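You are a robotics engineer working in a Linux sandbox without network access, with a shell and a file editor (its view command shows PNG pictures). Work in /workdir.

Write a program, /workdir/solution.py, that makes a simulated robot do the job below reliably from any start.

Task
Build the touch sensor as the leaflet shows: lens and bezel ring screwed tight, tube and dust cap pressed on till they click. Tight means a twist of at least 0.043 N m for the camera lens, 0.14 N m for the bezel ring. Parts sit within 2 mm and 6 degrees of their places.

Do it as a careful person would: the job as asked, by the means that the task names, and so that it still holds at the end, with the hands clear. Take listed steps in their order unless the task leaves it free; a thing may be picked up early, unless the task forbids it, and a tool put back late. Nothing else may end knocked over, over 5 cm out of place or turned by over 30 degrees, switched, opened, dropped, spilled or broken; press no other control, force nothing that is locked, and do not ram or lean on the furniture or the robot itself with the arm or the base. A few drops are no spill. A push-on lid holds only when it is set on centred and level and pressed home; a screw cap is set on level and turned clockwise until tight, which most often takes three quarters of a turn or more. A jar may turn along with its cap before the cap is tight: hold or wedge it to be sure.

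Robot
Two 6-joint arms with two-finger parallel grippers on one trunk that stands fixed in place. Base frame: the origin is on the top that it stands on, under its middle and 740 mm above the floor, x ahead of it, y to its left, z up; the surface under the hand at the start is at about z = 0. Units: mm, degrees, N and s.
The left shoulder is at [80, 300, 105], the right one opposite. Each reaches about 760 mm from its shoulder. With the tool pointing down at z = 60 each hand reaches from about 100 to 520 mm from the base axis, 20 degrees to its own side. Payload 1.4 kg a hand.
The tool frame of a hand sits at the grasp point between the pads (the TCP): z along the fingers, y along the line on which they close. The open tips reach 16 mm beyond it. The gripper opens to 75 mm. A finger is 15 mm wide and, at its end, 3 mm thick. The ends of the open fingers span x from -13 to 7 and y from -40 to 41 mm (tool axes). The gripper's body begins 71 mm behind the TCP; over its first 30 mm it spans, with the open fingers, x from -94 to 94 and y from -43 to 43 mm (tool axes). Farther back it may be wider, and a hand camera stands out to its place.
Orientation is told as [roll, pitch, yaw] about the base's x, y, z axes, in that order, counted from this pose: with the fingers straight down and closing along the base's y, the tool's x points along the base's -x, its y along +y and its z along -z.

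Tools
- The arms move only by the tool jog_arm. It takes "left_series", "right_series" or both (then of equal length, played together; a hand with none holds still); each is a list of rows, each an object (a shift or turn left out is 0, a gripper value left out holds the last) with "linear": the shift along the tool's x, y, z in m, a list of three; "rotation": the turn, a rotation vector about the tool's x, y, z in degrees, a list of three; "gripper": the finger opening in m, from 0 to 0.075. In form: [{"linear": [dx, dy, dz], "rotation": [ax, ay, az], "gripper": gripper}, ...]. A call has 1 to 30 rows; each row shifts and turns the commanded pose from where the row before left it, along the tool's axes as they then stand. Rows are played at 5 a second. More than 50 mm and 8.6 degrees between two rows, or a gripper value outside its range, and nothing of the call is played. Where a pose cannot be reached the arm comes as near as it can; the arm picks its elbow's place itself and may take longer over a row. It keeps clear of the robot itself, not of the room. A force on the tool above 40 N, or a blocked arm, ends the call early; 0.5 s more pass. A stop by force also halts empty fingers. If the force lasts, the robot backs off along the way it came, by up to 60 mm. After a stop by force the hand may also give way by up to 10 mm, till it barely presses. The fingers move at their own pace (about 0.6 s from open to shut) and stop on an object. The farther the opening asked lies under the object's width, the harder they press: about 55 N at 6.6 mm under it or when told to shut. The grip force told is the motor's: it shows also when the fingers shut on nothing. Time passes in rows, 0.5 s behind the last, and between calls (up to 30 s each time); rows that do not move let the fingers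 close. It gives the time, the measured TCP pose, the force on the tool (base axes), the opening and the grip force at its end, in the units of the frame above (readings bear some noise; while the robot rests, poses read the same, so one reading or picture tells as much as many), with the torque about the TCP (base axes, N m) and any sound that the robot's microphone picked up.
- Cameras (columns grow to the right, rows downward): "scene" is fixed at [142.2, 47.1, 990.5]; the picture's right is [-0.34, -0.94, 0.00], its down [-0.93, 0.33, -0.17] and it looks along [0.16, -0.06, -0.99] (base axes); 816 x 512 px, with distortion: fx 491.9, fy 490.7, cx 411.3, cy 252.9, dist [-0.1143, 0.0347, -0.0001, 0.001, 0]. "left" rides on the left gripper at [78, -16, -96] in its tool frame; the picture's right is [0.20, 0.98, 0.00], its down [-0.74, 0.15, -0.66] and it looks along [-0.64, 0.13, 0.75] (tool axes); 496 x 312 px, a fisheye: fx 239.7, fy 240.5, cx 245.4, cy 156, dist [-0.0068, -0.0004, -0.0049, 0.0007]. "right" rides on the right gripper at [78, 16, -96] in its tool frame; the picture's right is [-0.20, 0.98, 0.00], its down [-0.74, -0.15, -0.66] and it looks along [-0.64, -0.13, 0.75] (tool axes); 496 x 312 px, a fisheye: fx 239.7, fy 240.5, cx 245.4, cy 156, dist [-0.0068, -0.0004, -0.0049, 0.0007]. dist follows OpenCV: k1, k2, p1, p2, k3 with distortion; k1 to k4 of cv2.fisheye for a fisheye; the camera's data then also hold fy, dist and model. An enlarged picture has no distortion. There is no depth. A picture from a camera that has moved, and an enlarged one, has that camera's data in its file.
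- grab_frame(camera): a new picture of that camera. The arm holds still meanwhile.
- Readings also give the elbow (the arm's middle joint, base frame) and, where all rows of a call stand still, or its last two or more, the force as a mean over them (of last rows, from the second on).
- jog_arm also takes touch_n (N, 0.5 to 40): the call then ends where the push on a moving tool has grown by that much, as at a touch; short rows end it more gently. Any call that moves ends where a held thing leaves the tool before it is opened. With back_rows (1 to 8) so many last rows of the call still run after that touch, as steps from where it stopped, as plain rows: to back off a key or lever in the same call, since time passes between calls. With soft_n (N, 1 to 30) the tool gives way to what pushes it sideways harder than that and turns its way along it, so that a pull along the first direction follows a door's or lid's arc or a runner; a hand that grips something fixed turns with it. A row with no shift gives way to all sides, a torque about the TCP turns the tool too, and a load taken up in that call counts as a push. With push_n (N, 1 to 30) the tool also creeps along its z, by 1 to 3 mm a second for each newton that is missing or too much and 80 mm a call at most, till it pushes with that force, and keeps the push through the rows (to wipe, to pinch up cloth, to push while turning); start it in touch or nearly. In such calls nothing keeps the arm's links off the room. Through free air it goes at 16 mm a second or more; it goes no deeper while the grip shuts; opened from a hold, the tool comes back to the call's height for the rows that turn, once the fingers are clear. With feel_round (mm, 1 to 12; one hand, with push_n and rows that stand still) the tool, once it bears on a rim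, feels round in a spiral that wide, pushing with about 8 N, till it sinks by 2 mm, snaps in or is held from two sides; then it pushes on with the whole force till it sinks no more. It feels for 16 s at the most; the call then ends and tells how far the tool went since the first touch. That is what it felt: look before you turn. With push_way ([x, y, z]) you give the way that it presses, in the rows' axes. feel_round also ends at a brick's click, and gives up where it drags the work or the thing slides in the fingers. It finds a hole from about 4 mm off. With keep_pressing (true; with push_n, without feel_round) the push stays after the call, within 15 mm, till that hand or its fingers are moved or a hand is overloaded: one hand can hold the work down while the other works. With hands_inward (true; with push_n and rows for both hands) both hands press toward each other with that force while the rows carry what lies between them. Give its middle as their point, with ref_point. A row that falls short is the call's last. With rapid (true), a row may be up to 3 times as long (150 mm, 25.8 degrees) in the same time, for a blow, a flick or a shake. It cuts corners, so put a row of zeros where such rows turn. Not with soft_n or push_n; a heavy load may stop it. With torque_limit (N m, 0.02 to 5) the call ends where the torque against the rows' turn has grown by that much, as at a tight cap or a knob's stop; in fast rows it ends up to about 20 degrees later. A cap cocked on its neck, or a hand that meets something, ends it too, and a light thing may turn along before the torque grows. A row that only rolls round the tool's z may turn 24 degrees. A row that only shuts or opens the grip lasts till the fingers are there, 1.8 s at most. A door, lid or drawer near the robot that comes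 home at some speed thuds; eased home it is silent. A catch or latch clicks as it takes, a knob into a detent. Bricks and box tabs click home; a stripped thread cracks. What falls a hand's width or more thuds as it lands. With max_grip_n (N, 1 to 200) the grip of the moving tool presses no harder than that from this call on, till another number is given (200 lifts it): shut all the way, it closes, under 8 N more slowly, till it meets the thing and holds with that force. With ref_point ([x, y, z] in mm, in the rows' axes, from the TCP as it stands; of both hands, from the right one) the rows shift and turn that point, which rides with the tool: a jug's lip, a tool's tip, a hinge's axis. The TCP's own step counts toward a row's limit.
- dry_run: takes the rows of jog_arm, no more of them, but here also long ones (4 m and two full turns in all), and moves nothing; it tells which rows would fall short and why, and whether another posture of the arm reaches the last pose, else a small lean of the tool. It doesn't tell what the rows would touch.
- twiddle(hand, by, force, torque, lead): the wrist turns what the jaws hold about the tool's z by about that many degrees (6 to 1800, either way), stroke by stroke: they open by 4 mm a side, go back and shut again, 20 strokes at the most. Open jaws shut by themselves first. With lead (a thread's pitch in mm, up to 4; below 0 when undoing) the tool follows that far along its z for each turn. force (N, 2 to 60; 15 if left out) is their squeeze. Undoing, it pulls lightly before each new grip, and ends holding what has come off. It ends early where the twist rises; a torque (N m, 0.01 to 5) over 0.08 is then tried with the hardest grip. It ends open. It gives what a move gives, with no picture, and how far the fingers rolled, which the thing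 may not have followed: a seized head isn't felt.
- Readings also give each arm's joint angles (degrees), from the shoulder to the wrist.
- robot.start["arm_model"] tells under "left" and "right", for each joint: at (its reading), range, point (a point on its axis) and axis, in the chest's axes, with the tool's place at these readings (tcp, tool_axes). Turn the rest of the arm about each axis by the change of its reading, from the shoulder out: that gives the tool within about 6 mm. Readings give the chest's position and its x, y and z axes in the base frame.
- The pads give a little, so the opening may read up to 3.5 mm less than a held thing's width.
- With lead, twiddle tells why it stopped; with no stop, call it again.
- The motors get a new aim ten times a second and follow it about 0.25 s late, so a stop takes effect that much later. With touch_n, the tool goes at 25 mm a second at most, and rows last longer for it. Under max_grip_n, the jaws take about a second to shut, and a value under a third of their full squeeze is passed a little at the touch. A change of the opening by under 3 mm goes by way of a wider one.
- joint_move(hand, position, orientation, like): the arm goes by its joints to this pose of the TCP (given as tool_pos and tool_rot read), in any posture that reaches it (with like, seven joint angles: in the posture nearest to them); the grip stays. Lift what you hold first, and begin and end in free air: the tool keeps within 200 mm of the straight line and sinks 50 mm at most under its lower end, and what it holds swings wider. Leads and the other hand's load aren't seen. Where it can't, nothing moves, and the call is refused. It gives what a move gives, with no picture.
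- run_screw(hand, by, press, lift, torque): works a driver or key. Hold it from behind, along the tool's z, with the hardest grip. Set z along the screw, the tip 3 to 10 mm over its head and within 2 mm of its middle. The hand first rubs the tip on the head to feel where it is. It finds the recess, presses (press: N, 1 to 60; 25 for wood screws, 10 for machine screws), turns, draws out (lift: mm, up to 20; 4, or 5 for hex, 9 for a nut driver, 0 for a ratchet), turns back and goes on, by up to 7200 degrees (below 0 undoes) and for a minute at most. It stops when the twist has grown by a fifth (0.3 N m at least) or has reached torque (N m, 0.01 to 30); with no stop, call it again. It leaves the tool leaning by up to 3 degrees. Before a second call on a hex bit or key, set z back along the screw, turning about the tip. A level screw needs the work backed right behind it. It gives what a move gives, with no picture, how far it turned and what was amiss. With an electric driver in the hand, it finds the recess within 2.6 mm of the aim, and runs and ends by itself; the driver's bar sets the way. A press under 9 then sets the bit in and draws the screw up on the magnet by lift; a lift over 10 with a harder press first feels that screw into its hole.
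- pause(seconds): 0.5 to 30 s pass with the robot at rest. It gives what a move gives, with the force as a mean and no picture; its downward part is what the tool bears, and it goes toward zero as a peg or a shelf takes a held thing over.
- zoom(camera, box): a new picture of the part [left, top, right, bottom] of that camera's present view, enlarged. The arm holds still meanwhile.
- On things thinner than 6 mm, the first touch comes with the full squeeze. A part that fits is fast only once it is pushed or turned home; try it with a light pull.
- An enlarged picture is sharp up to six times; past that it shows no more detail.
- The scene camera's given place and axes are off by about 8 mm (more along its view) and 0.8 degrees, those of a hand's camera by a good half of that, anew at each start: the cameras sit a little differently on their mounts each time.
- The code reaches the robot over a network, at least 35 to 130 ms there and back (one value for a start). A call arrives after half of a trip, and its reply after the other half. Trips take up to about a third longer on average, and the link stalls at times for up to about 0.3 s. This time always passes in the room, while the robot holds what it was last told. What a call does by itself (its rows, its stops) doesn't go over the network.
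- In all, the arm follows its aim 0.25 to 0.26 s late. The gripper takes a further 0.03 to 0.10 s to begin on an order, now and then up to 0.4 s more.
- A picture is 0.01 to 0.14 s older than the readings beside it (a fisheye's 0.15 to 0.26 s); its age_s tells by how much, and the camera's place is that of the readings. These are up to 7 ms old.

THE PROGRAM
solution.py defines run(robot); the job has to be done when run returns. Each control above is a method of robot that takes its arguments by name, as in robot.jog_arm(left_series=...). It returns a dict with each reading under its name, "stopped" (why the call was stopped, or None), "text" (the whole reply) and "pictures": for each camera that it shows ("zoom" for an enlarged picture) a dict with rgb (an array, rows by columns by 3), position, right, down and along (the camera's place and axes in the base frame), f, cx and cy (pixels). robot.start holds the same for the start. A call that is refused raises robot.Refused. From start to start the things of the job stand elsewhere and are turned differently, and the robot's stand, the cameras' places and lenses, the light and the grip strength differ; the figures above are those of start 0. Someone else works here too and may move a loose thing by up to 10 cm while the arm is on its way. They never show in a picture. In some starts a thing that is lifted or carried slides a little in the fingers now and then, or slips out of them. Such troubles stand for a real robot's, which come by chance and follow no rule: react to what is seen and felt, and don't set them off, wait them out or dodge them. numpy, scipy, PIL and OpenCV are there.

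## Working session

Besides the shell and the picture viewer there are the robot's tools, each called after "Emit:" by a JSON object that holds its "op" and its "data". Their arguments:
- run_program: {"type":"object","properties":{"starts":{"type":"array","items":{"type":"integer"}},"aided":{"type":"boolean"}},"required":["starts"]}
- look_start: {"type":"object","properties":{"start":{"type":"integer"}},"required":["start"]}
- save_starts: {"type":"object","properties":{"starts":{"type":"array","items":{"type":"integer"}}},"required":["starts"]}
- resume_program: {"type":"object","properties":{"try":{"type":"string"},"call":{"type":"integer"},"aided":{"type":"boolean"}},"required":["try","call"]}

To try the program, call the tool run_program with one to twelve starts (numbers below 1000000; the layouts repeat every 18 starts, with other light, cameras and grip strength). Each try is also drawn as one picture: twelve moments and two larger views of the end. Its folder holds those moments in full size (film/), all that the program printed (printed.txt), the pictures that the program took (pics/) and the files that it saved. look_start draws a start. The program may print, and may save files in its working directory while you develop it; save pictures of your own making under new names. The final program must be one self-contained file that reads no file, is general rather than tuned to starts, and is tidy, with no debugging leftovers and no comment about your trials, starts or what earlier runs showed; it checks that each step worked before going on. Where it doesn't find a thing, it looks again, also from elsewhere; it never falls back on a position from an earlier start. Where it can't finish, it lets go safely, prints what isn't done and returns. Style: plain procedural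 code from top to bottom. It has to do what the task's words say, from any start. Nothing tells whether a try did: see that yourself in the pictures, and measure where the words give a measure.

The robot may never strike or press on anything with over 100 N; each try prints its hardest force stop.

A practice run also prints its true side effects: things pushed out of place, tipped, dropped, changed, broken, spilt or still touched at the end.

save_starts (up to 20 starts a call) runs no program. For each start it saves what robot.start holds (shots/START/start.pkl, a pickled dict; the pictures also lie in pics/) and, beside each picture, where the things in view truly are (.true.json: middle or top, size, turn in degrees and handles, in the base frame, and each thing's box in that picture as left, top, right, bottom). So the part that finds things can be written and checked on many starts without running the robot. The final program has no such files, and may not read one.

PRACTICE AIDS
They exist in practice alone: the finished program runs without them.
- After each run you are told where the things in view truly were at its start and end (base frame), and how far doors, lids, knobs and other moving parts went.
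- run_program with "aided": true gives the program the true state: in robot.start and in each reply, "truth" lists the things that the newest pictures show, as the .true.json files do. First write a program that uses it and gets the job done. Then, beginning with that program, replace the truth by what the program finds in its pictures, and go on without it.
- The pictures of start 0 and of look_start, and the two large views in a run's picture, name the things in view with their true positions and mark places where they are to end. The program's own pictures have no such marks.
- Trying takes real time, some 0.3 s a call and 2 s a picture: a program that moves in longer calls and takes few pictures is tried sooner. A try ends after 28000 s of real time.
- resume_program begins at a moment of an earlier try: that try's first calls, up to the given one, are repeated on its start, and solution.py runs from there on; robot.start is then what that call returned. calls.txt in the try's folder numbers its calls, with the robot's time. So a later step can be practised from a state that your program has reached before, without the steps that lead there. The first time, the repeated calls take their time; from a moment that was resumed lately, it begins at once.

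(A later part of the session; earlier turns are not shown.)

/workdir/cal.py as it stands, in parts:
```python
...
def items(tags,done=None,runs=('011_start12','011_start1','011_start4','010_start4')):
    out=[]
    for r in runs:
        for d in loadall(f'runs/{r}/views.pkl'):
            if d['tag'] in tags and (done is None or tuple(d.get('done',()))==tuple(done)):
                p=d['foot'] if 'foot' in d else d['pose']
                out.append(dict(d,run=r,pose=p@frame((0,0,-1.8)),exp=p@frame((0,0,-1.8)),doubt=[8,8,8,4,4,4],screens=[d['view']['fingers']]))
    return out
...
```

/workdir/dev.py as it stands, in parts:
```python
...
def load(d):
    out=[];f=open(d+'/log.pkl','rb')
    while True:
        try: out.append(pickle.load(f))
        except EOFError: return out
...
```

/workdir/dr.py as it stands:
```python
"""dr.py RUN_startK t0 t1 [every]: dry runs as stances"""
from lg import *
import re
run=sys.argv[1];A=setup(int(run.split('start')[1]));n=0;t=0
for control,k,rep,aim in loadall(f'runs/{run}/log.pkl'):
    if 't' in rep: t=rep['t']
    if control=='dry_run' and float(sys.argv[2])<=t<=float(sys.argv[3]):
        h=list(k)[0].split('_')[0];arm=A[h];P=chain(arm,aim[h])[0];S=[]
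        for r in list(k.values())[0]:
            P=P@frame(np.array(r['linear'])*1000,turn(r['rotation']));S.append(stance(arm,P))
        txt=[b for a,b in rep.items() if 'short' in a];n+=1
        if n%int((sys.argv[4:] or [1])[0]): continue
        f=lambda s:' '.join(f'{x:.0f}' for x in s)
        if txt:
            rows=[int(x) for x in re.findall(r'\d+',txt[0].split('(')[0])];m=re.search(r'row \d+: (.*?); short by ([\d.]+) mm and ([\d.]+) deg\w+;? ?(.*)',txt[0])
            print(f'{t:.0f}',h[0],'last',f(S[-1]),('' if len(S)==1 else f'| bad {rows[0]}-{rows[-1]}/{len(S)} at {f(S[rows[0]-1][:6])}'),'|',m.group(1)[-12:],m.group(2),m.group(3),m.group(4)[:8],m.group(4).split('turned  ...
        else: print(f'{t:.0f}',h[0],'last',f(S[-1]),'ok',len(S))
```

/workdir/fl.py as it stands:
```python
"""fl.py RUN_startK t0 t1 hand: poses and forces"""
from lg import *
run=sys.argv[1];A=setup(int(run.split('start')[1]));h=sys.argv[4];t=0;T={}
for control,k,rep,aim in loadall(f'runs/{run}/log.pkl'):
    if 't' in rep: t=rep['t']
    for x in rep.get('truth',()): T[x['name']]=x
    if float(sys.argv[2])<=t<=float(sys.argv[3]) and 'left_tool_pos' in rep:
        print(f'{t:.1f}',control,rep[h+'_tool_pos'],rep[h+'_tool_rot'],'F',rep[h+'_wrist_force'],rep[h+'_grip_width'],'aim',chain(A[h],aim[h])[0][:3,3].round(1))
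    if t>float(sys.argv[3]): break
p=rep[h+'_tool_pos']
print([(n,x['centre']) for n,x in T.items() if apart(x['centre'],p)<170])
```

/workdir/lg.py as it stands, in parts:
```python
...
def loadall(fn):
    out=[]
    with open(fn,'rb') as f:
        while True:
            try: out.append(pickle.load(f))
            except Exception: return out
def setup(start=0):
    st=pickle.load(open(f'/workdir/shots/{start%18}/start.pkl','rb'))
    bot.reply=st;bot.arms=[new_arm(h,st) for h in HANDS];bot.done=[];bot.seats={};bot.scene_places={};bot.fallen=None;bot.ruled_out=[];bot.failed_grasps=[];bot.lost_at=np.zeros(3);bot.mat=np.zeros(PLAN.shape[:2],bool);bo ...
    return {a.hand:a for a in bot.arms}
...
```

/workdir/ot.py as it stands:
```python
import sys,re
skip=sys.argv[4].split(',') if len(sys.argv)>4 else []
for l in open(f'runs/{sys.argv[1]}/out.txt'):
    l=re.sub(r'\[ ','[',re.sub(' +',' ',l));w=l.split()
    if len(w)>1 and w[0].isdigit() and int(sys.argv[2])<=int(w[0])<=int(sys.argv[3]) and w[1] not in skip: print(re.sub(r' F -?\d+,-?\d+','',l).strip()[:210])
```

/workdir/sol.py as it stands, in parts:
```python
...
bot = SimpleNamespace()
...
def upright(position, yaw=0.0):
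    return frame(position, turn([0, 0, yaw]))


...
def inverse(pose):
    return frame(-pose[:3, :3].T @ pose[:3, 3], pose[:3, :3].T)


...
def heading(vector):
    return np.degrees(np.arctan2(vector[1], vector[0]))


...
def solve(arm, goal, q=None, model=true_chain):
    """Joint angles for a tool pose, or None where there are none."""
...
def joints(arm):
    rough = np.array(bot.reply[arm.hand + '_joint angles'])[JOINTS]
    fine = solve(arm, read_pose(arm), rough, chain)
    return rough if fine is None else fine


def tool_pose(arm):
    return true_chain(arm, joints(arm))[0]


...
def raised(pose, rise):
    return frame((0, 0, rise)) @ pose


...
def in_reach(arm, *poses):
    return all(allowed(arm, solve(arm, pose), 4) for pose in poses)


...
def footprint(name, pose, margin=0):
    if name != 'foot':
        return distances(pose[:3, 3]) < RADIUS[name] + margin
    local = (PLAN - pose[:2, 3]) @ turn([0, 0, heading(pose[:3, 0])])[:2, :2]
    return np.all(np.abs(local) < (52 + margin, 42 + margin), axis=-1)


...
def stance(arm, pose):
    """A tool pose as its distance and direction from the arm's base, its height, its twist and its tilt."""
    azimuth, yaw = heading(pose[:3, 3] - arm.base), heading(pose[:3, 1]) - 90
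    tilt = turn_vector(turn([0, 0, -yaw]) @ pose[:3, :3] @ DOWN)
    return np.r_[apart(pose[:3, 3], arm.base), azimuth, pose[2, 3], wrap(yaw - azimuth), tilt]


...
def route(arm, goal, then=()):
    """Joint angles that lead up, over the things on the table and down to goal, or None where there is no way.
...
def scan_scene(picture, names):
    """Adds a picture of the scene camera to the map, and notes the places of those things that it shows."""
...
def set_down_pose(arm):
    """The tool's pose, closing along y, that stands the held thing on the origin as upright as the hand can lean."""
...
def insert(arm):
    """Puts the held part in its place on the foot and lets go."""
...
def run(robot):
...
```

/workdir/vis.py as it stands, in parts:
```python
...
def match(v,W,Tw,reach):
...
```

Emit:
{"op": "run_program", "data": {"starts": [16,34,52,17,35,53,18,19,20,23,24,31], "aided": true}}

```text
start 16: the program ran to its end; ended at 1424 s after 994 calls; force stops 0; side effects: none; picture: runs/021_start16/film.png
truly, at the start (base frame, mm): sensor foot middle [268.0, 55.0, 15.0], turned 12.0 degrees; camera board middle [131.0, 354.0, 8.0], turned 26.0 degrees; light ring middle [382.0, 351.0, 7.0], turned 50.0 degrees; acrylic disc middle [158.0, 112.0, 7.0], turned -51.0 degrees; gel dome middle [156.0, -36.0, 11.0], turned 86.0 degrees; camera lens middle [188.0, 329.0, 10.0], turned -112.0 degrees; sensor tube middle [293.0, 215.0, 24.0], turned 67.0 degrees; bezel ring middle [230.0, -74.0, 17.0], turned 176.0 degrees; dust cap middle [187.0, -194.0, 11.0], turned 137.0 degrees; lens holder middle [255.0, 305.0, 6.0], turned -90.0 degrees; second sensor tote middle [560.0, -360.0, 38.0], turned -90.0 degrees; leaflet middle [563.0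, 128.0, 133.0], turned -94.0 degrees; first sensor tote middle [560.0, 560.0, 38.0], turned -90.0 degrees
truly, at the end (base frame, mm): sensor foot middle [268.0, 55.0, 15.0], turned 12.0 degrees; camera board middle [268.0, 54.0, 30.0], turned 12.0 degrees; light ring middle [382.0, 351.0, 7.0], turned 50.0 degrees; acrylic disc middle [158.0, 112.0, 7.0], turned -51.0 degrees; gel dome middle [156.0, -36.0, 11.0], turned 86.0 degrees; camera lens middle [302.0, 476.0, 10.0], turned -37.0 degrees; sensor tube middle [293.0, 215.0, 24.0], turned 67.0 degrees; bezel ring middle [230.0, -74.0, 17.0], turned 176.0 degrees; dust cap middle [187.0, -194.0, 11.0], turned 137.0 degrees; lens holder middle [255.0, 305.0, 6.0], turned -90.0 degrees; first sensor tote middle [560.0, 560.0, 38.0], turned -90.0 degrees; grease tin middle [255.0, -945.0, 18.0], turned -80.0 degrees
126 board: the fingers do not get round the board
175 board: the fingers do not get round the board
226 board: the fingers do not get round the board
372 lens: the lens is not where it was
395 lens: the lens is not where it was
452 lens: the lens is no longer where it was seen
556 lens: the lens is no longer where it was seen
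695 lens: the lens is no longer where it was seen
705 lens: the lens is not where it was
772 lens: the lens is no longer where it was seen
977 lens: the hand does not get over the lens
1122 lens: the hand does not get over the lens
1259 lens: the hand does not get over the lens
1405 lens: the hand does not get over the lens
1424 Not done: lens, tube, ring, disc, dome, bezel, cap

start 34: the program ran to its end; ended at 998 s after 418 calls; force stops 0; side effects: none; picture: runs/021_start34/film.png
truly, at the start (base frame, mm): sensor foot middle [268.0, 55.0, 15.0], turned 12.0 degrees; light ring middle [382.0, 351.0, 7.0], turned 50.0 degrees; acrylic disc middle [158.0, 112.0, 7.0], turned -51.0 degrees; gel dome middle [156.0, -36.0, 11.0], turned 86.0 degrees; camera lens middle [188.0, 329.0, 10.0], turned -112.0 degrees; sensor tube middle [293.0, 215.0, 24.0], turned 67.0 degrees; bezel ring middle [230.0, -74.0, 17.0], turned 176.0 degrees; dust cap middle [187.0, -194.0, 11.0], turned 137.0 degrees; lens holder middle [255.0, 305.0, 6.0], turned -90.0 degrees; second sensor tote middle [560.0, -360.0, 38.0], turned -90.0 degrees; leaflet middle [563.0, 128.0, 133.0], turned -94.0 degrees; first sensor tote middle [560.0, 560.0, 38.0], turned -90.0 degrees
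truly, at the end (base frame, mm): sensor foot middle [268.0, 55.0, 15.0], turned 12.0 degrees; light ring middle [382.0, 351.0, 7.0], turned 50.0 degrees; acrylic disc middle [158.0, 112.0, 7.0], turned -51.0 degrees; gel dome middle [156.0, -36.0, 11.0], turned 86.0 degrees; camera lens middle [188.0, 329.0, 10.0], turned -112.0 degrees; sensor tube middle [293.0, 215.0, 24.0], turned 67.0 degrees; bezel ring middle [230.0, -74.0, 17.0], turned 176.0 degrees; dust cap middle [187.0, -194.0, 11.0], turned 137.0 degrees; lens holder middle [255.0, 305.0, 6.0], turned -90.0 degrees; first sensor tote middle [560.0, 560.0, 38.0], turned -90.0 degrees
66 board: the board is no longer where it was seen
80 board: the board is not where it was
150 board: the board is not where it was
183 board: the board is not where it was
229 board: the board is not where it was
325 board: the board is not where it was
393 board: the board is not where it was
424 board: the board is not where it was
494 board: the board is not where it was
561 board: the board is not where it was
628 board: the board is not where it was
696 board: the board is not where it was
765 board: the board is not where it was
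798 board: the board is not where it was
894 board: the board is not where it was
976 board: the board is not where it was
998 Not done: board, lens, tube, ring, disc, dome, bezel, cap

start 52: the program ran to its end; ended at 945 s after 2593 calls; force stops 0; side effects: none; picture: runs/021_start52/film.png
truly, at the start (base frame, mm): sensor foot middle [268.0, 55.0, 15.0], turned 12.0 degrees; camera board middle [131.0, 354.0, 8.0], turned 26.0 degrees; light ring middle [382.0, 351.0, 7.0], turned 50.0 degrees; acrylic disc middle [158.0, 112.0, 7.0], turned -51.0 degrees; gel dome middle [156.0, -36.0, 11.0], turned 86.0 degrees; camera lens middle [188.0, 329.0, 10.0], turned -112.0 degrees; sensor tube middle [293.0, 215.0, 24.0], turned 67.0 degrees; bezel ring middle [230.0, -74.0, 17.0], turned 176.0 degrees; dust cap middle [187.0, -194.0, 11.0], turned 137.0 degrees; lens holder middle [255.0, 305.0, 6.0], turned -90.0 degrees; second sensor tote middle [560.0, -360.0, 38.0], turned -90.0 degrees; leaflet middle [563.0, 128.0, 133.0], turned -94.0 degrees; first sensor tote middle [560.0, 560.0, 38.0], turned -90.0 degrees
truly, at the end (base frame, mm): sensor foot middle [268.0, 55.0, 15.0], turned 12.0 degrees; camera board middle [131.0, 354.0, 8.0], turned 26.0 degrees; light ring middle [382.0, 351.0, 7.0], turned 50.0 degrees; acrylic disc middle [158.0, 112.0, 7.0], turned -51.0 degrees; gel dome middle [156.0, -36.0, 11.0], turned 86.0 degrees; camera lens middle [92.0, 432.0, 10.0], turned 123.0 degrees; sensor tube middle [293.0, 215.0, 24.0], turned 67.0 degrees; bezel ring middle [230.0, -74.0, 17.0], turned 176.0 degrees; dust cap middle [187.0, -194.0, 11.0], turned 137.0 degrees; lens holder middle [255.0, 305.0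, 6.0], turned -90.0 degrees; first sensor tote middle [560.0, 560.0, 38.0], turned -90.0 degrees
63 board: the fingers do not get round the board
96 board: the fingers do not get round the board
113 board: no hand can get to the board
295 board: the fingers do not get round the board
311 board: no hand can get to the board
496 board: the fingers do not get round the board
548 board: the fingers do not get round the board
558 board: no hand can get to the board
720 board: the fingers do not get round the board
774 board: the fingers do not get round the board
827 board: the fingers do not get round the board
880 board: the fingers do not get round the board
936 board: the fingers do not get round the board
945 Not done: board, lens, tube, ring, disc, dome, bezel, cap

start 17: the simulator could not run this start; take another

start 35: the simulator could not run this start; take another

start 53: the simulator could not run this start; take another

start 18: the program ran to its end; ended at 1074 s after 971 calls; force stops 0; side effects: none; picture: runs/021_start18/film.png
truly, at the start (base frame, mm): sensor foot middle [358.0, -3.0, 15.0], turned -7.0 degrees; camera board middle [309.0, 174.0, 8.0], turned -80.0 degrees; light ring middle [304.0, 269.0, 7.0], turned 170.0 degrees; acrylic disc middle [236.0, 30.0, 7.0], turned 119.0 degrees; gel dome middle [285.0, -178.0, 11.0], turned 111.0 degrees; camera lens middle [112.0, 124.0, 10.0], turned -34.0 degrees; sensor tube middle [372.0, 90.0, 24.0], turned 102.0 degrees; bezel ring middle [463.0, -118.0, 17.0], turned 176.0 degrees; dust cap middle [256.0, -365.0, 11.0], turned 76.0 degrees; lens holder middle [255.0, 205.0, 6.0], turned -90.0 degrees; first sensor tote middle [560.0,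 460.0, 38.0], turned -90.0 degrees; second sensor tote middle [560.0, -460.0, 38.0], turned -90.0 degrees; leaflet middle [634.0, -14.0, 133.0], turned -85.0 degrees
truly, at the end (base frame, mm): sensor foot middle [358.0, -3.0, 15.0], turned -7.0 degrees; camera board middle [405.0, 190.0, 8.0], turned -20.0 degrees; light ring middle [304.0, 269.0, 7.0], turned 170.0 degrees; acrylic disc middle [236.0, 30.0, 7.0], turned 119.0 degrees; gel dome middle [285.0, -178.0, 11.0], turned 111.0 degrees; camera lens middle [275.0, 417.0, 10.0], turned 15.0 degrees; sensor tube middle [95.0, -100.0, 24.0], turned 168.0 degrees; bezel ring middle [463.0, -118.0, 17.0], turned 176.0 degrees; dust cap middle [295.0, -328.0, 11.0], turned -90.0 degrees; lens holder middle [255.0, 205.0, 6.0], turned -90.0 degrees; second sensor tote middle [560.0, -460.0, 38.0], turned -90.0 degrees; first sensor tote middle [565.0, 462.0, 38.0], turned -89.0 degrees
591 board the board is no longer where it was seen
848 cap the fingers do not get round the cap

start 19: the program ran to its end; ended at 1824 s after 720 calls; force stops 0; side effects: none; picture: runs/021_start19/film.png
truly, at the start (base frame, mm): sensor foot middle [164.0, -70.0, 15.0], turned -134.0 degrees; camera board middle [303.0, 352.0, 8.0], turned -121.0 degrees; light ring middle [309.0, 225.0, 7.0], turned -128.0 degrees; acrylic disc middle [306.0, -8.0, 7.0], turned -71.0 degrees; gel dome middle [250.0, -306.0, 11.0], turned 85.0 degrees; camera lens middle [305.0, 415.0, 10.0], turned -16.0 degrees; sensor tube middle [278.0, 120.0, 24.0], turned -171.0 degrees; bezel ring middle [393.0, 95.0, 17.0], turned -177.0 degrees; dust cap middle [313.0, -110.0, 11.0], turned 97.0 degrees; second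 sensor tote middle [510.0, -410.0, 38.0], turned -90.0 degrees; lens holder middle [205.0, 255.0, 6.0], turned -90.0 degrees; first sensor tote middle [510.0, 510.0, 38.0], turned -90.0 degrees; leaflet middle [571.0, 17.0, 133.0], turned -85.0 degrees
truly, at the end (base frame, mm): sensor foot middle [164.0, -70.0, 15.0], turned -134.0 degrees; camera board middle [160.0, 66.0, 8.0], turned 2.0 degrees; light ring middle [310.0, 223.0, 7.0], turned -128.0 degrees; acrylic disc middle [306.0, -8.0, 7.0], turned -71.0 degrees; gel dome middle [260.0, -269.0, 11.0], turned -2.0 degrees; camera lens middle [252.0, 410.0, 10.0], turned -176.0 degrees; sensor tube middle [278.0, 143.0, 24.0], turned 17.0 degrees; bezel ring middle [393.0, 95.0, 17.0], turned -177.0 degrees; dust cap middle [313.0, -110.0, 11.0], turned 97.0 degrees; second sensor tote middle [510.0, -410.0, 38.0], turned -90.0 degrees; lens holder middle [205.0, 255.0, 6.0], turned -90.0 degrees; leaflet middle [571.0, 17.0, 133.0], turned -85.0 degrees; first sensor tote middle [510.0, 510.0, 38.0], turned -90.0 degrees
571 dome no hand can get to the dome

start 20: the program ran to its end; ended at 891 s after 519 calls; force stops 1, the hardest at 40 N; side effects: none; picture: runs/021_start20/film.png
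truly, at the start (base frame, mm): sensor foot middle [279.0, -73.0, 15.0], turned 133.0 degrees; camera board middle [355.0, 224.0, 8.0], turned 32.0 degrees; light ring middle [80.0, 119.0, 7.0], turned -59.0 degrees; acrylic disc middle [332.0, 125.0, 7.0], turned -43.0 degrees; gel dome middle [242.0, -243.0, 11.0], turned -15.0 degrees; camera lens middle [271.0, 155.0, 10.0], turned 154.0 degrees; sensor tube middle [152.0, -138.0, 24.0], turned 105.0 degrees; bezel ring middle [197.0, 68.0, 17.0], turned -1.0 degrees; dust cap middle [231.0, -431.0, 11.0], turned 1.0 degrees; first sensor tote middle [510.0, 410.0, 38.0], turned -90.0 degrees; lens holder middle [205.0, 155.0, 6.0], turned -90.0 degrees; second sensor tote middle [510.0, -510.0, 38.0], turned -90.0 degrees; leaflet middle [522.0, -32.0, 133.0], turned -91.0 degrees
truly, at the end (base frame, mm): sensor foot middle [248.0, -28.0, 15.0], turned 133.0 degrees; camera board middle [355.0, 224.0, 8.0], turned 32.0 degrees; light ring middle [345.0, 376.0, 7.0], turned -3.0 degrees; acrylic disc middle [332.0, 125.0, 7.0], turned -43.0 degrees; gel dome middle [242.0, -243.0, 11.0], turned -15.0 degrees; camera lens middle [285.0, 434.0, 10.0], turned 23.0 degrees; sensor tube middle [157.0, -126.0, 24.0], turned 104.0 degrees; bezel ring middle [189.0, 52.0, 17.0], turned 155.0 degrees; dust cap middle [231.0, -431.0, 11.0], turned 1.0 degrees; second sensor tote middle [510.0, -510.0, 38.0], turned -90.0 degrees; lens holder middle [205.0, 155.0, 6.0], turned -90.0 degrees; first sensor tote middle [523.0, 398.0, 38.0], turned -89.0 degrees
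230 lens stopped in row 1 (left hand): the force on the tool passed its limit at 40 N (the readings are from after the stop); the commanded pose is now the measured one
432 lens the fingers do not get round the lens
597 bezel the bezel is not where it was
786 setup the tube has slipped out

start 23: the program ran to its end; ended at 1548 s after 2796 calls; force stops 0; side effects: none; picture: runs/021_start23/film.png
truly, at the start (base frame, mm): sensor foot middle [423.0, -143.0, 15.0], turned -8.0 degrees; camera board middle [201.0, 247.0, 8.0], turned 125.0 degrees; light ring middle [419.0, 41.0, 7.0], turned 89.0 degrees; acrylic disc middle [314.0, -307.0, 7.0], turned 48.0 degrees; gel dome middle [129.0, -6.0, 11.0], turned -73.0 degrees; camera lens middle [287.0, 23.0, 10.0], turned 87.0 degrees; sensor tube middle [221.0, 120.0, 24.0], turned 71.0 degrees; bezel ring middle [94.0, -110.0, 17.0], turned 99.0 degrees; dust cap middle [297.0, -172.0, 11.0], turned -8.0 degrees; lens holder middle [255.0, 205.0, 6.0], turned -90.0 degrees; first sensor tote middle [560.0, 460.0, 38.0], turned -90.0 degrees; second sensor tote middle [560.0, -460.0, 38.0], turned -90.0 degrees; leaflet middle [654.0, -36.0, 133.0], turned -92.0 degrees
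truly, at the end (base frame, mm): sensor foot middle [423.0, -143.0, 15.0], turned -8.0 degrees; camera board middle [124.0, 72.0, 11.0], turned -81.0 degrees; light ring middle [419.0, 41.0, 7.0], turned 89.0 degrees; acrylic disc middle [314.0, -307.0, 7.0], turned 48.0 degrees; gel dome middle [264.0, -414.0, 11.0], turned 88.0 degrees; camera lens middle [287.0, 23.0, 10.0], turned 87.0 degrees; sensor tube middle [119.0, -51.0, 24.0], turned -11.0 degrees; bezel ring middle [94.0, -110.0, 17.0], turned 99.0 degrees; dust cap middle [297.0, -172.0, 11.0], turned -8.0 degrees; lens holder middle [255.0, 205.0, 6.0], turned -90.0 degrees; first sensor tote middle [560.0, 460.0, 38.0], turned -90.0 degrees
262 dome a move fell short
577 tube the tube is not where it was
623 tube the tube is not where it was
672 tube the tube is not where it was
720 tube the tube is not where it was
807 tube the tube is not where it was
891 tube the tube is not where it was
954 setup the board has slipped out
1120 board a move fell short

start 24: the program ran to its end; ended at 889 s after 487 calls; force stops 0; side effects: none; picture: runs/021_start24/film.png
truly, at the start (base frame, mm): sensor foot middle [228.0, 28.0, 15.0], turned 104.0 degrees; camera board middle [268.0, 204.0, 8.0], turned 98.0 degrees; light ring middle [159.0, 183.0, 7.0], turned 59.0 degrees; acrylic disc middle [327.0, 133.0, 7.0], turned -17.0 degrees; gel dome middle [433.0, -25.0, 11.0], turned -92.0 degrees; camera lens middle [377.0, 291.0, 10.0], turned -94.0 degrees; sensor tube middle [340.0, 48.0, 24.0], turned -104.0 degrees; bezel ring middle [299.0, -164.0, 17.0], turned -103.0 degrees; dust cap middle [287.0, -261.0, 11.0], turned -16.0 degrees; lens holder middle [255.0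, 305.0, 6.0], turned -90.0 degrees; second sensor tote middle [560.0, -360.0, 38.0], turned -90.0 degrees; leaflet middle [601.0, 39.0, 133.0], turned -95.0 degrees; first sensor tote middle [560.0, 560.0, 38.0], turned -90.0 degrees
truly, at the end (base frame, mm): sensor foot middle [228.0, 28.0, 15.0], turned 104.0 degrees; camera board middle [280.0, 443.0, 8.0], turned -131.0 degrees; light ring middle [159.0, 183.0, 7.0], turned 59.0 degrees; acrylic disc middle [327.0, 133.0, 7.0], turned -17.0 degrees; gel dome middle [433.0, -25.0, 11.0], turned -92.0 degrees; camera lens middle [405.0, 239.0, 10.0], turned 16.0 degrees; sensor tube middle [359.0, 24.0, 25.0], turned 160.0 degrees; bezel ring middle [339.0, -123.0, 17.0], turned 106.0 degrees; dust cap middle [287.0, -261.0, 11.0], turned -16.0 degrees; lens holder middle [255.0, 305.0, 6.0], turned -90.0 degrees; first sensor tote middle [560.0, 560.0, 38.0], turned -90.0 degrees; second sensor tote middle [557.0, -368.0, 38.0], turned -95.0 degrees; grease tin middle [255.0, -945.0, 18.0], turned -80.0 degrees

start 31: the program ran to its end; ended at 2547 s after 931 calls; force stops 0; side effects: none; picture: runs/021_start31/film.png
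truly, at the start (base frame, mm): sensor foot middle [379.0, -6.0, 15.0], turned -36.0 degrees; camera board middle [330.0, 162.0, 8.0], turned -107.0 degrees; light ring middle [117.0, 128.0, 7.0], turned 119.0 degrees; acrylic disc middle [254.0, -279.0, 7.0], turned 69.0 degrees; gel dome middle [255.0, -32.0, 11.0], turned 12.0 degrees; camera lens middle [172.0, -192.0, 10.0], turned 108.0 degrees; sensor tube middle [400.0, 155.0, 24.0], turned 85.0 degrees; bezel ring middle [379.0, -175.0, 17.0], turned -48.0 degrees; dust cap middle [368.0, -285.0, 11.0], turned -48.0 degrees; first sensor tote middle [560.0, 360.0, 38.0], turned -90.0 degrees; lens holder middle [255.0, 105.0, 6.0], turned -90.0 degrees; leaflet middle [594.0, -27.0, 133.0], turned -95.0 degrees; second sensor tote middle [560.0, -560.0, 38.0], turned -90.0 degrees
truly, at the end (base frame, mm): sensor foot middle [379.0, -6.0, 15.0], turned -36.0 degrees; camera board middle [293.0, 254.0, 8.0], turned -15.0 degrees; light ring middle [117.0, 128.0, 7.0], turned 119.0 degrees; acrylic disc middle [254.0, -279.0, 7.0], turned 69.0 degrees; gel dome middle [255.0, -32.0, 11.0], turned 12.0 degrees; camera lens middle [141.0, -126.0, 10.0], turned -173.0 degrees; sensor tube middle [265.0, 450.0, 24.0], turned -23.0 degrees; bezel ring middle [379.0, -175.0, 17.0], turned -48.0 degrees; dust cap middle [361.0, -284.0, 11.0], turned -49.0 degrees; lens holder middle [255.0, 105.0, 6.0], turned -90.0 degrees; first sensor tote middle [560.0, 360.0, 38.0], turned -90.0 degrees; second sensor tote middle [560.0, -560.0, 38.0], turned -90.0 degrees
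262 board the hand does not get over the board
409 board the hand does not get over the board
568 board the hand does not get over the board
645 lens the lens is not where it was
749 lens the lens is not where it was
1159 tube no hand can get to the tube
```

```bash
cd /workdir; ls runs | grep 021; for k in 17 35 53 19 31 23; do echo == $k; ls runs/021_start$k | tr '\n' ' '; tail -4 runs/021_start$k/out.txt | cut -c1-200; done
```

```text
021_start16
021_start17
021_start18
021_start19
021_start20
021_start23
021_start24
021_start31
021_start34
021_start35
021_start52
021_start53
== 17
log.pkl out.txt pics printed.txt solution.py views.pkl 157 PRINT Not done: board, lens, tube, ring, disc, dome, bezel, cap  | 164,-286 z18 y102 t1 F 236,-153 y-80
157 errors left [0. 0. 0. 0. 0. 0. 0. 0. 0. 0. 0. 0. 0. 0. 0. 0. 0.]  | 164,-286 z18 y102 t1 F 236,-153 y-80
157 errors right [ 0.  -0.4 -1.3  2.1 -2.6  2.2 -0.2  1.2 -0.4 -0.3  0.3  0.3  0.  -0.1  0.   0.   0.3]  | 164,-286 z18 y102 t1 F 236,-153 y-80
157 END real 7015.94 cpu 1995.35  | 164,-286 z18 y102 t1 F 236,-153 y-80
== 35
log.pkl out.txt pics printed.txt solution.py views.pkl 150 PRINT Not done: board, lens, tube, ring, disc, dome, bezel, cap  | 164,-286 z21 y102 t1 F 236,-153 y-80
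150 errors left [ 0.  0.  0.  0.  0.  0.  0.  0.  0.  0.  0.  0.  0.  0.  0. -0.  0.]  | 164,-286 z21 y102 t1 F 236,-153 y-80
150 errors right [ 0.  -0.5 -0.6  1.8 -2.7 -0.4  0.4  0.  -1.2  0.3  0.8 -0.1 -0.1 -0.3  0.  -0.   0.6]  | 164,-286 z21 y102 t1 F 236,-153 y-80
150 END real 7474.51 cpu 2344.91  | 164,-286 z21 y102 t1 F 236,-153 y-80
== 53
log.pkl out.txt pics printed.txt solution.py views.pkl 142 PRINT Not done: board, lens, tube, ring, disc, dome, bezel, cap  | 165,-286 z20 y102 t1 F 236,-153 y-80
142 errors left [0. 0. 0. 0. 0. 0. 0. 0. 0. 0. 0. 0. 0. 0. 0. 0. 0.]  | 165,-286 z20 y102 t1 F 236,-153 y-80
142 errors right [-0.  -1.2 -0.3  2.3 -2.2  1.8  1.6  1.5  0.8  0.3  0.8  0.2  0.1 -0.   0.   0.   0.2]  | 165,-286 z20 y102 t1 F 236,-153 y-80
142 END real 7531.47 cpu 2376.55  | 165,-286 z20 y102 t1 F 236,-153 y-80
== 19
calls.txt film film.png log.pkl out.txt pics printed.txt solution.py views.pkl 1824 PRINT overtime  | 260,-269 z0 y-2 t180 F 164,-70 y-134
1824 errors left [ 0.1  1.1 -0.8 -1.1 -0.5  0.8 -0.2  0.3 -0.3 -0.3 -0.5 -0.2  0.3  0.2 17.2 -1.7  0.1]  | 260,-269 z0 y-2 t180 F 164,-70 y-134
1824 errors right [-0.  -0.3 -0.3 -3.1 -0.2  0.1 -0.  -0.1  0.4 -0.  -0.5  0.   0.  -0.1 -0.9 -2.  -0.1]  | 260,-269 z0 y-2 t180 F 164,-70 y-134
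1824 END real 7043.97 cpu 1549.57  | 260,-269 z0 y-2 t180 F 164,-70 y-134
== 31
calls.txt film film.png log.pkl out.txt pics printed.txt solution.py views.pkl 2547 PRINT overtime  | 265,450 z0 y-23 t0 F 379,-6 y-36
2547 errors left [-0.1  0.6  0.1  2.2  0.8 -0.2 -2.1  0.4  1.9 -0.3  0.4 -0.  -0.2  0.5 15.7  1.  -1.1]  | 265,450 z0 y-23 t0 F 379,-6 y-36
2547 errors right [ 0.1 -0.  -0.3 -1.1  0.  -1.3 -0.6 -0.3 -0.6  0.3  0.1 -0.2 -0.2 -0.1  7.4  3.  -0.1]  | 265,450 z0 y-23 t0 F 379,-6 y-36
2547 END real 8302.68 cpu 2177.56  | 265,450 z0 y-23 t0 F 379,-6 y-36
== 23
calls.txt film film.png log.pkl out.txt pics printed.txt solution.py views.pkl 1548 PRINT overtime  | 124,72 z-9 y-81 t129 F 423,-143 y-8
1548 errors left [-0.2  0.8 -0.2  0.2  1.3  0.1 -0.3  0.6 -0.4 -0.  -0.3 -0.1  0.   0.2  7.7 -3.2 -0.3]  | 124,72 z-9 y-81 t129 F 423,-143 y-8
1548 errors right [-0.1  0.5  0.5 -0.1  0.1  1.4 -1.   0.2 -0.4 -0.3 -0.3  0.2  0.   0.   9.1 -7.   0.1]  | 124,72 z-9 y-81 t129 F 423,-143 y-8
1548 END real 9682.38 cpu 1075.09  | 124,72 z-9 y-81 t129 F 423,-143 y-8
```

```bash
cd /workdir && python ot.py 021_start16 40 480 lying,mount,NOTE,candidate,scene,mark 2>/dev/null | cut -c1-190 | grep -v "foot spot" | head -100
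```

```text
100 recognise cap 14 [4.5 15.8 -9.1 -2.2 -0.2 0. ] 0.74 #8
100 ===== board | 131,354 z0 y26 t0 y12
107 grasp board left cost 26.74 twist -5.99 lean -42 margin 7 0 rows 10 | 131,354 z0 y26 t0 y12
114 recognise board 14 [-2.6 10. -6.4 -0.6 -0.8 1.1] 0.52 #9 | 131,354 z0 y26 t0 y12
118 recognise board 8 [-5.3 -0.2 -1.5 0.7 0.6 -0.8] 0.47 #10 | 131,354 z0 y26 t0 y12
120 recognise board 5 [-0.2 0.6 -1.6 1.1 -0.9 -0.1] 0.51 #11 | 131,354 z0 y26 t0 y12
126 settled 5 [-1.4 1. -8.8 0.5 -0.1 -0.2] | 131,354 z0 y26 t0 y12
126 PRINT board: the fingers do not get round the board | 131,354 z0 y26 t0 y12
137 grasp board left cost 30.16 twist -18.71 lean -42 margin 4 4 rows 7 | 131,354 z0 y26 t0 y12
150 grasp board left cost 30.50 twist -18.01 lean -42 margin 7 0 rows 6 | 131,354 z0 y26 t0 y12
167 MOVED camera lens [188.0, 329.0, 10.0] [184.0, 257.0, 10.0] 90 | 131,354 z0 y26 t0 y12
167 recognise board 8 [-0.4 -1.5 -0.7 1.3 -0.6 -0.8] 0.53 #15 | 131,354 z0 y26 t0 y12
169 recognise board 5 [0.4 -0. 0.3 0.7 1.3 -0.3] 0.56 #16 | 131,354 z0 y26 t0 y12
175 settled 5 [2.1 -0.4 -6.3 -0.7 -1.3 0. ] | 131,354 z0 y26 t0 y12
175 PRINT board: the fingers do not get round the board | 131,354 z0 y26 t0 y12
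185 grasp board left cost 33.20 twist -17.98 lean -42 margin 4 4 rows 7 | 131,354 z0 y26 t0 y12
203 grasp board left cost 33.47 twist -17.50 lean -42 margin 4 4 rows 6 | 131,354 z0 y26 t0 y12
218 recognise board 8 [-0.4 -0.4 -0.8 -0. -0. -0.2] 0.56 #19 | 131,354 z0 y26 t0 y12
221 recognise board 5 [0.4 0.5 0.4 0.3 -0.1 -0.2] 0.54 #20 | 131,354 z0 y26 t0 y12
226 settled 5 [1.4 2.4 -6.6 0.8 -0.9 0.1] | 131,354 z0 y26 t0 y12
226 PRINT board: the fingers do not get round the board | 131,354 z0 y26 t0 y12
237 grasp board left cost 37.38 twist -17.92 lean -42 margin 4 4 rows 7 | 131,354 z0 y26 t0 y12
255 grasp board left cost 37.34 twist -17.60 lean -42 margin 4 4 rows 7 | 131,354 z0 y26 t0 y12
271 recognise board 8 [-0.3 -0.6 -0.3 -0.2 0. -0.2] 0.56 #23 | 131,354 z0 y26 t0 y12
273 recognise board 5 [0.1 0.8 -0. -0. 0.4 0.1] 0.54 #24 | 131,354 z0 y26 t0 y12
279 settled 5 [0.6 0.9 -4.5 0.3 -0.6 0.2] | 131,354 z0 y26 t0 y12
281 closed board 15.30 | 131,355 z0 y26 t0 y12
282 held board [-0.6 0.8 0.5 -0.1 -0.8 -0.5] 0.60 #25 | 133,356 z19 y26 t1 y12
282 set aside board [308. 472.] 3.43 | 133,356 z19 y26 t1 y12
295 put down board 3.01 tilt 0.00 twist 72.83 | 303,473 z3 y113 t2 y12
300 grasp board left cost 2.55 twist 75.08 lean 0 margin 7 0 rows 16 | 305,473 z0 y113 t0 y12
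322 recognise board 8 [0.7 -0.5 -0.7 0.1 0.1 -0.1] 0.61 #29 | 305,473 z0 y113 t0 y12
324 recognise board 5 [-0.3 0.3 -0.2 0.2 0.2 0.1] 0.62 #30 | 305,473 z0 y113 t0 y12
327 settled 3 [0.6 0.1 0.1 0.1 0.3 0. ] | 305,473 z0 y113 t0 y12
330 closed board 15.90 | 304,473 z0 y113 t0 y12
331 held board [-0.5 -0.5 1.2 0. -0.2 0.2] 0.61 #31 | 304,473 z20 y113 t0 y12
339 recognise foot 14 [2.4 -8. 2.5 -0.1 0.1 -0.1] 0.56 #32 | rel -2.9,5.7 z45 y12 t0 y12
342 held board [0. 0. -0.1 0. 0.3 0. ] 0.64 #33 | rel 0.8,-1.2 z35 y11 t0 y12
342 gauge [0.2 0.3 35.4] [0.2 -0.2 -0.3 -0.1 -0. -0. ] 0.53 #34 | rel 0.8,-1.2 z35 y11 t0 y12
346 settled 2 [0.9 -0.9 1.7 -0.2 -0.4 0. ] | rel -0.2,-1.0 z31 y11 t1 y12
346 held board [0. -0. 0. -0.3 -0.2 -0.1] 0.65 #35 | rel -0.2,-1.0 z31 y11 t1 y12
346 gauge [-0. 0.1 31.3] [-0.2 0.1 0.5 -0.1 -0. -0. ] 0.54 #36 | rel -0.2,-1.0 z31 y11 t1 y12
350 settled 3 [-0.5 0.1 1.1 0.3 -0. -0.2] | rel 0.6,-2.2 z32 y11 t0 y12
353 sunk [-0.4 1.2 22.1] 4 | rel -0.2,-1.0 z22 y11 t2 y12
356 pressed 2 [0.4 0.4 21.5] [1.9, -1.2, 4.6] None | rel 0.8,-1.2 z22 y11 t2 y12
361 recognise foot 12 [0.1 0.4 0.2 -0.5 0.2 0.1] 0.55 #37 | rel -0.2,-1.0 z22 y12 t0 y12
361 inspect board [-0.1 0.2 -0. ] 0.16 0.62 #38 | rel -0.2,-1.0 z22 y12 t0 y12
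361 ===== lens | 184,257 z-2 y177 t90 y12
361 grasp lens left cost 2.10 twist 45.00 lean 0 margin 7 0 rows 19 | 184,257 z-2 y177 t90 y12
372 recognise lens 14 [-7.8 14. 6.2 -0.1 0. -0. ] 0.09 #39 | 184,257 z-2 y177 t90 y12
372 recognise lens 14 [0.3 3.4 -6.6 -0.1 0.1 0. ] 0.18 #40 | 184,257 z-2 y177 t90 y12
372 recognise lens 14 [-1.6 5.7 2. 0. 0.3 0. ] 0.18 #41 | 184,257 z-2 y177 t90 y12
372 recognise lens 14 [-2.1 1.2 2.4 0.2 -0. 0. ] 0.14 #42 | 184,257 z-2 y177 t90 y12
372 recognise lens 14 [-13.9 -4. -9.3 0.1 0. -0. ] 0.12 #43 | 184,257 z-2 y177 t90 y12
372 PRINT lens: the lens is not where it was | 184,257 z-2 y177 t90 y12
381 recognise lens 12 [2. 2.3 3.6 -0. -0. -0. ] 0.34 #44 | 184,257 z-2 y177 t90 y12
381 grasp lens left cost 2.39 twist -60.00 lean 0 margin 7 0 rows 32 | 184,257 z-2 y177 t90 y12
395 recognise lens 14 [1.5 0.5 -5.5 -0.3 0.1 -0. ] 0.31 #45 | 184,257 z-2 y177 t90 y12
395 recognise lens 14 [0.7 1. 3.3 -0.8 0.3 -0. ] 0.28 #46 | 184,257 z-2 y177 t90 y12
395 recognise lens 14 [14.8 -3.7 13.5 -0.1 0. -0. ] 0.11 #47 | 184,257 z-2 y177 t90 y12
395 recognise lens 14 [-1.1 3.4 -5.1 -0.5 -0.2 0. ] 0.14 #48 | 184,257 z-2 y177 t90 y12
395 recognise lens 14 [0.2 0.7 -1.8 0.1 -0. -0. ] 0.16 #49 | 184,257 z-2 y177 t90 y12
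395 PRINT lens: the lens is not where it was | 184,257 z-2 y177 t90 y12
410 recognise lens 12 [1.9 2.3 3.7 -0. -0. -0. ] 0.34 #50 | 184,257 z-2 y177 t90 y12
410 grasp lens left cost 3.64 twist 15.00 lean -12 margin 7 0 rows 20 | 184,257 z-2 y177 t90 y12
452 recognise lens 8 [0.4 1.8 -2.6 0. 0.2 -0. ] 0.24 #54 | 184,257 z-2 y177 t90 y12
452 PRINT lens: the lens is no longer where it was seen | 184,257 z-2 y177 t90 y12
459 grasp lens left cost 3.32 twist 30.00 lean 12 margin 7 0 rows 6 | 184,257 z-2 y177 t90 y12
```

```bash
cd /workdir; python ot.py 021_start17 90 200 lying,mount,NOTE,candidate,scene,mark 2>/dev/null | cut -c1-190 | head -30; grep -c NOTE runs/021_start17/out.txt; python dr.py 021_start17 140 200 2>/dev/null | head -12; python fl.py 021_start17 135 160 right | head -20; python - <<'EOF'
import sys;sys.path.insert(0,'/workdir')
from lg import *
L=loadall('runs/021_start17/log.pkl');print(len(L))
r=[x for x in L if 'right_joint angles' in x[2]][-1];print(r[2]['right_joint angles'],r[3]['right'])
A=setup(17);print(A['right'].limits.T)
EOF
```

```text
105 recognise board 14 [2.6 11.6 -12.6 -2.6 -0.8 -73.4] 0.59 #8
105 ===== board | 159,-286 z0 y102 t0 y-80
105 foot spot [241.4 -157.7] 1 [252. -136.] 4.17 83.94 | 159,-286 z0 y102 t0 y-80
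113 grasp board right cost 34.25 twist -77.95 lean -33 margin 4 4 rows 25 | 159,-286 z0 y102 t0 y-80
130 recognise board 14 [2.8 3.3 -2.8 -0.2 -0.9 -1. ] 0.55 #9 | 159,-286 z0 y102 t0 y-80
138 grasp board right cost 35.51 twist -82.97 lean -33 margin 4 4 rows 3 | 159,-286 z0 y102 t0 y-80
144 recognise board 14 [0.4 0.5 0.3 0.4 -0.4 -0.1] 0.56 #10 | 159,-286 z0 y102 t0 y-80
148 recognise board 8 [1.4 1.2 2.9 0.5 0.8 0.1] 0.51 #11 | 159,-286 z0 y102 t0 y-80
150 recognise board 5 [1.5 0.5 -0.2 -1.6 0.1 0.1] 0.50 #12 | 159,-286 z0 y102 t0 y-80
153 settled 3 [1.1 0.4 -0. -0.1 0.1 0. ] | 159,-286 z0 y102 t0 y-80
156 closed board 15.70 | 162,-285 z0 y102 t0 y-80
157 held board [2. 0.5 -0.4 -1.6 -0.8 0.4] 0.56 #13 | 164,-286 z18 y102 t1 y-80
157 set aside board [68. -544.] 1.78 | 164,-286 z18 y102 t1 y-80
157 set aside board [128. -572.] 1.87 | 164,-286 z18 y102 t1 y-80
157 set aside board [188. -576.] 1.89 | 164,-286 z18 y102 t1 y-80
157 set aside board [84. -596.] 2.08 | 164,-286 z18 y102 t1 y-80
157 set aside board [232. -604.] 2.12 | 164,-286 z18 y102 t1 y-80
157 PRINT board: the board cannot be put down | 164,-286 z18 y102 t1 y-80
157 set aside board [68. -544.] 1.78 | 164,-286 z18 y102 t1 y-80
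157 set aside board [128. -572.] 1.87 | 164,-286 z18 y102 t1 y-80
157 set aside board [188. -576.] 1.89 | 164,-286 z18 y102 t1 y-80
157 set aside board [84. -596.] 2.08 | 164,-286 z18 y102 t1 y-80
157 set aside board [232. -604.] 2.12 | 164,-286 z18 y102 t1 y-80
157 PRINT board: the board cannot be put down | 164,-286 z18 y102 t1 y-80
157 set aside board [68. -544.] 1.78 | 164,-286 z18 y102 t1 y-80
157 set aside board [128. -572.] 1.87 | 164,-286 z18 y102 t1 y-80
157 set aside board [188. -576.] 1.89 | 164,-286 z18 y102 t1 y-80
157 set aside board [84. -596.] 2.08 | 164,-286 z18 y102 t1 y-80
157 set aside board [232. -604.] 2.12 | 164,-286 z18 y102 t1 y-80
157 PRINT board: the board cannot be put down | 164,-286 z18 y102 t1 y-80
74
144 r last 87 2 11 -75 -0 31 -0 ok 1
137.8 jog_arm [157.0, -338.6, 106.7] [10.3, 22.9, -67.2] F [0.1, 0.2, 0.0] 38.0 aim [ 156.9 -338.8  106.9]
141.2 joint_move [157.0, -338.6, 106.7] [10.3, 22.9, -67.2] F [0.8, -0.5, -0.2] 38.0 aim [ 156.9 -338.8  106.9]
142.8 jog_arm [158.0, -334.6, 105.2] [8.8, 25.1, -68.5] F [0.9, 0.0, 0.3] 38.0 aim [ 157.  -338.6  106.7]
143.7 joint_move [158.1, -334.6, 105.0] [8.8, 25.1, -68.5] F [0.1, -0.2, 0.9] 38.0 aim [ 156.  -330.3  105.9]
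145.4 jog_arm [158.1, -334.6, 105.0] [8.8, 25.1, -68.5] F [0.7, -0.4, 0.2] 38.0 aim [ 158.  -334.6  105.2]
147.6 jog_arm [149.1, -309.8, 29.9] [-0.3, 31.8, -73.7] F [-0.9, -0.4, 1.2] 38.0 aim [ 158.  -334.6  105.2]
149.7 jog_arm [147.2, -296.1, 15.3] [-0.9, 31.5, -74.0] F [0.7, -3.0, -0.6] 38.0 aim [ 148.2 -308.1   27.6]
150.8 jog_arm [148.6, -296.6, 14.0] [-0.5, 31.1, -73.7] F [-1.0, 0.1, 0.6] 38.0 aim [ 150.4 -294.8   15.2]
151.7 jog_arm [149.5, -296.1, 13.3] [-0.5, 31.2, -73.8] F [-1.2, -0.1, 0.8] 38.0 aim [ 154.6 -297.    13. ]
152.5 jog_arm [149.9, -295.7, 13.7] [-0.5, 31.2, -73.8] F [-0.9, -0.5, -0.4] 38.0 aim [ 155.4 -296.6   12.7]
153.3 jog_arm [149.7, -296.0, 13.7] [-0.6, 31.1, -73.8] F [0.6, -1.3, -0.6] 38.0 aim [ 157.4 -297.5   15.2]
155.7 jog_arm [149.6, -296.2, 13.6] [-0.6, 31.2, -73.9] F [0.5, 0.1, 0.7] 15.7 aim [ 150.8 -296.5   13.9]
157.2 jog_arm [151.6, -298.0, 32.0] [0.0, 30.4, -73.7] F [0.6, -0.8, -1.7] 15.7 aim [ 150.8 -296.5   13.9]
206
[-42.5, -4.3, 0.0, 144.3, 66.7, 74.8, 27.6] [-42.27  -0.56 146.47  61.33  74.72  27.63]
[[-148.  -88.    2.  -88.    2. -118.]
 [ 173.  118.  175.   88.  178.  118.]]Traceback (most recent call last):
  File "/workdir/fl.py", line 10, in <module>
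    p=rep[h+'_tool_pos']
      ~~~^^^^^^^^^^^^^^^
KeyError: 'right_tool_pos'
```

```bash
cd /workdir && cat > st.py <<'EOF'
"""rebuild a state offline: state(run, t)"""
import json,glob,sys,time,re
from lg import *
import sol
from PIL import Image
TN={'foot':'sensor foot','board':'camera board','ring':'light ring','disc':'acrylic disc','dome':'gel dome','lens':'camera lens','tube':'sensor tube','bezel':'bezel ring','cap':'dust cap'}
def pic(f):
    d=json.load(open(f[:-3]+'json'));d['rgb']=np.array(Image.open(f).convert('RGB'));return d
def state(run,t1,scenes=3):
    A=setup(int(run.split('start')[1]));T={};t=0
    for c,k,rep,aim in loadall(f'runs/{run}/log.pkl'):
        t=rep.get('t',t)
        if t>t1: break
        if 'left_tool_pos' in rep: bot.reply=rep
        for x in rep.get('truth',()): T[x['name']]=x
    for l in open(f'runs/{run}/out.txt'):
        m=re.match(r'\d+ errors (left|right) \[(.*?)\]',l)
        if m: a=A[m.group(1)];a.errors=np.array(m.group(2).split(),float);a.base=a.points[0]+a.errors[14:]
    for a in bot.arms: a.aim=joints(a)
    for f in sorted(glob.glob(f'runs/{run}/pics/*_scene.png'))[:scenes]: scan_scene(pic(f),[])
    for n,tn in TN.items():
        if tn in T:
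            bot.places[n]=upright((*(T[tn]['centre'][:2]+bot.arms[0].errors[14:16]),0),T[tn]['yaw']);bot.mat|=footprint(n,bot.places[n],12)
    sol.rehearse=lambda arm,path:''
    return A,T
EOF
cat > t22.py <<'EOF'
from st import *
A,T=state('021_start17',158);arm=A['right']
arm.holding,arm.width='board',15.5
p=bot.places.pop('board');p[:3,3]=(164,-286,18);arm.held=inverse(tool_pose(arm))@p
print(stance(arm,tool_pose(arm)),joints(arm))
oo=set_down_pose(arm);spot=np.array([188,-576.])
for twist in range(-105,106,30):
    tool=upright((*spot,0),heading(spot-arm.base[:2])+twist)@oo
    print(twist,stance(arm,tool),in_reach(arm,raised(tool,10)))
tool=upright((*spot,0),heading(spot-arm.base[:2])+0)@oo
P0=sol.postures
def P(arm,poses):
    t0=time.time()
    try: return P0(arm,poses)
    except Trouble:
        for i in range(len(poses)):
            try: P0(arm,poses[i:i+1])
            except Trouble: print('fail',i,len(poses),stance(arm,poses[i]),solve(arm,poses[i]),round(time.time()-t0,1));break
        else: print('fail in sequence')
        raise
sol.postures=P
print(route(arm,raised(tool,22),[tool]) is not None)
EOF
OMP_NUM_THREADS=1 timeout 500 python t22.py
```

```text
[101.14   3.19  42.17 -80.36   0.66  32.33   0.19] [-42.51  -4.26 144.22  66.69  74.81  27.56]
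-105 [ 297.99  -66.26   24.17 -103.88    0.66   32.33    0.19] True
-75 [301.83 -66.71  24.17 -73.43   0.66  32.33   0.19] True
-45 [306.34 -66.73  24.17 -43.4    0.66  32.33   0.19] True
-15 [310.31 -66.33  24.17 -13.8    0.66  32.33   0.19] False
15 [312.72 -65.63  24.17  15.49   0.66  32.33   0.19] False
45 [312.95 -64.8   24.17  44.67   0.66  32.33   0.19] False
75 [310.96 -64.06  24.17  73.93   0.66  32.33   0.19] True
105 [307.23 -63.59  24.17 103.45   0.66  32.33   0.19] True
fail 4 26 [101.14   3.19 120.17 -80.36   0.66  32.33   0.19] [-42.51 -12.48 131.51  87.64  74.81  27.56] 0.3
fail 4 53 [101.14   3.19 120.17 -80.36   0.66  32.33   0.19] [-42.51 -12.48 131.51  87.64  74.81  27.56] 0.3
fail 4 52 [101.14   3.19 120.17 -80.36   0.66  32.33   0.19] [-42.51 -12.48 131.51  87.64  74.81  27.56] 0.3
fail 4 70 [101.14   3.19 120.17 -80.36   0.66  32.33   0.19] [-42.51 -12.48 131.51  87.64  74.81  27.56] 0.3
fail 4 49 [101.14   3.19 120.17 -80.36   0.66  32.33   0.19] [-42.51 -12.48 131.51  87.64  74.81  27.56] 0.2
fail 4 84 [101.14   3.19 120.17 -80.36   0.66  32.33   0.19] [-42.51 -12.48 131.51  87.64  74.81  27.56] 0.3
fail 4 56 [101.14   3.19 120.17 -80.36   0.66  32.33   0.19] [-42.51 -12.48 131.51  87.64  74.81  27.56] 0.3
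fail 4 53 [101.14   3.19 120.17 -80.36   0.66  32.33   0.19] [-42.51 -12.48 131.51  87.64  74.81  27.56] 0.3
fail 4 52 [101.14   3.19 120.17 -80.36   0.66  32.33   0.19] [-42.51 -12.48 131.51  87.64  74.81  27.56] 0.3
fail 4 70 [101.14   3.19 120.17 -80.36   0.66  32.33   0.19] [-42.51 -12.48 131.51  87.64  74.81  27.56] 0.2
fail 4 48 [101.14   3.19 120.17 -80.36   0.66  32.33   0.19] [-42.51 -12.48 131.51  87.64  74.81  27.56] 0.3
fail 4 84 [101.14   3.19 120.17 -80.36   0.66  32.33   0.19] [-42.51 -12.48 131.51  87.64  74.81  27.56] 0.3
fail 4 55 [101.14   3.19 120.17 -80.36   0.66  32.33   0.19] [-42.51 -12.48 131.51  87.64  74.81  27.56] 0.3
False
```

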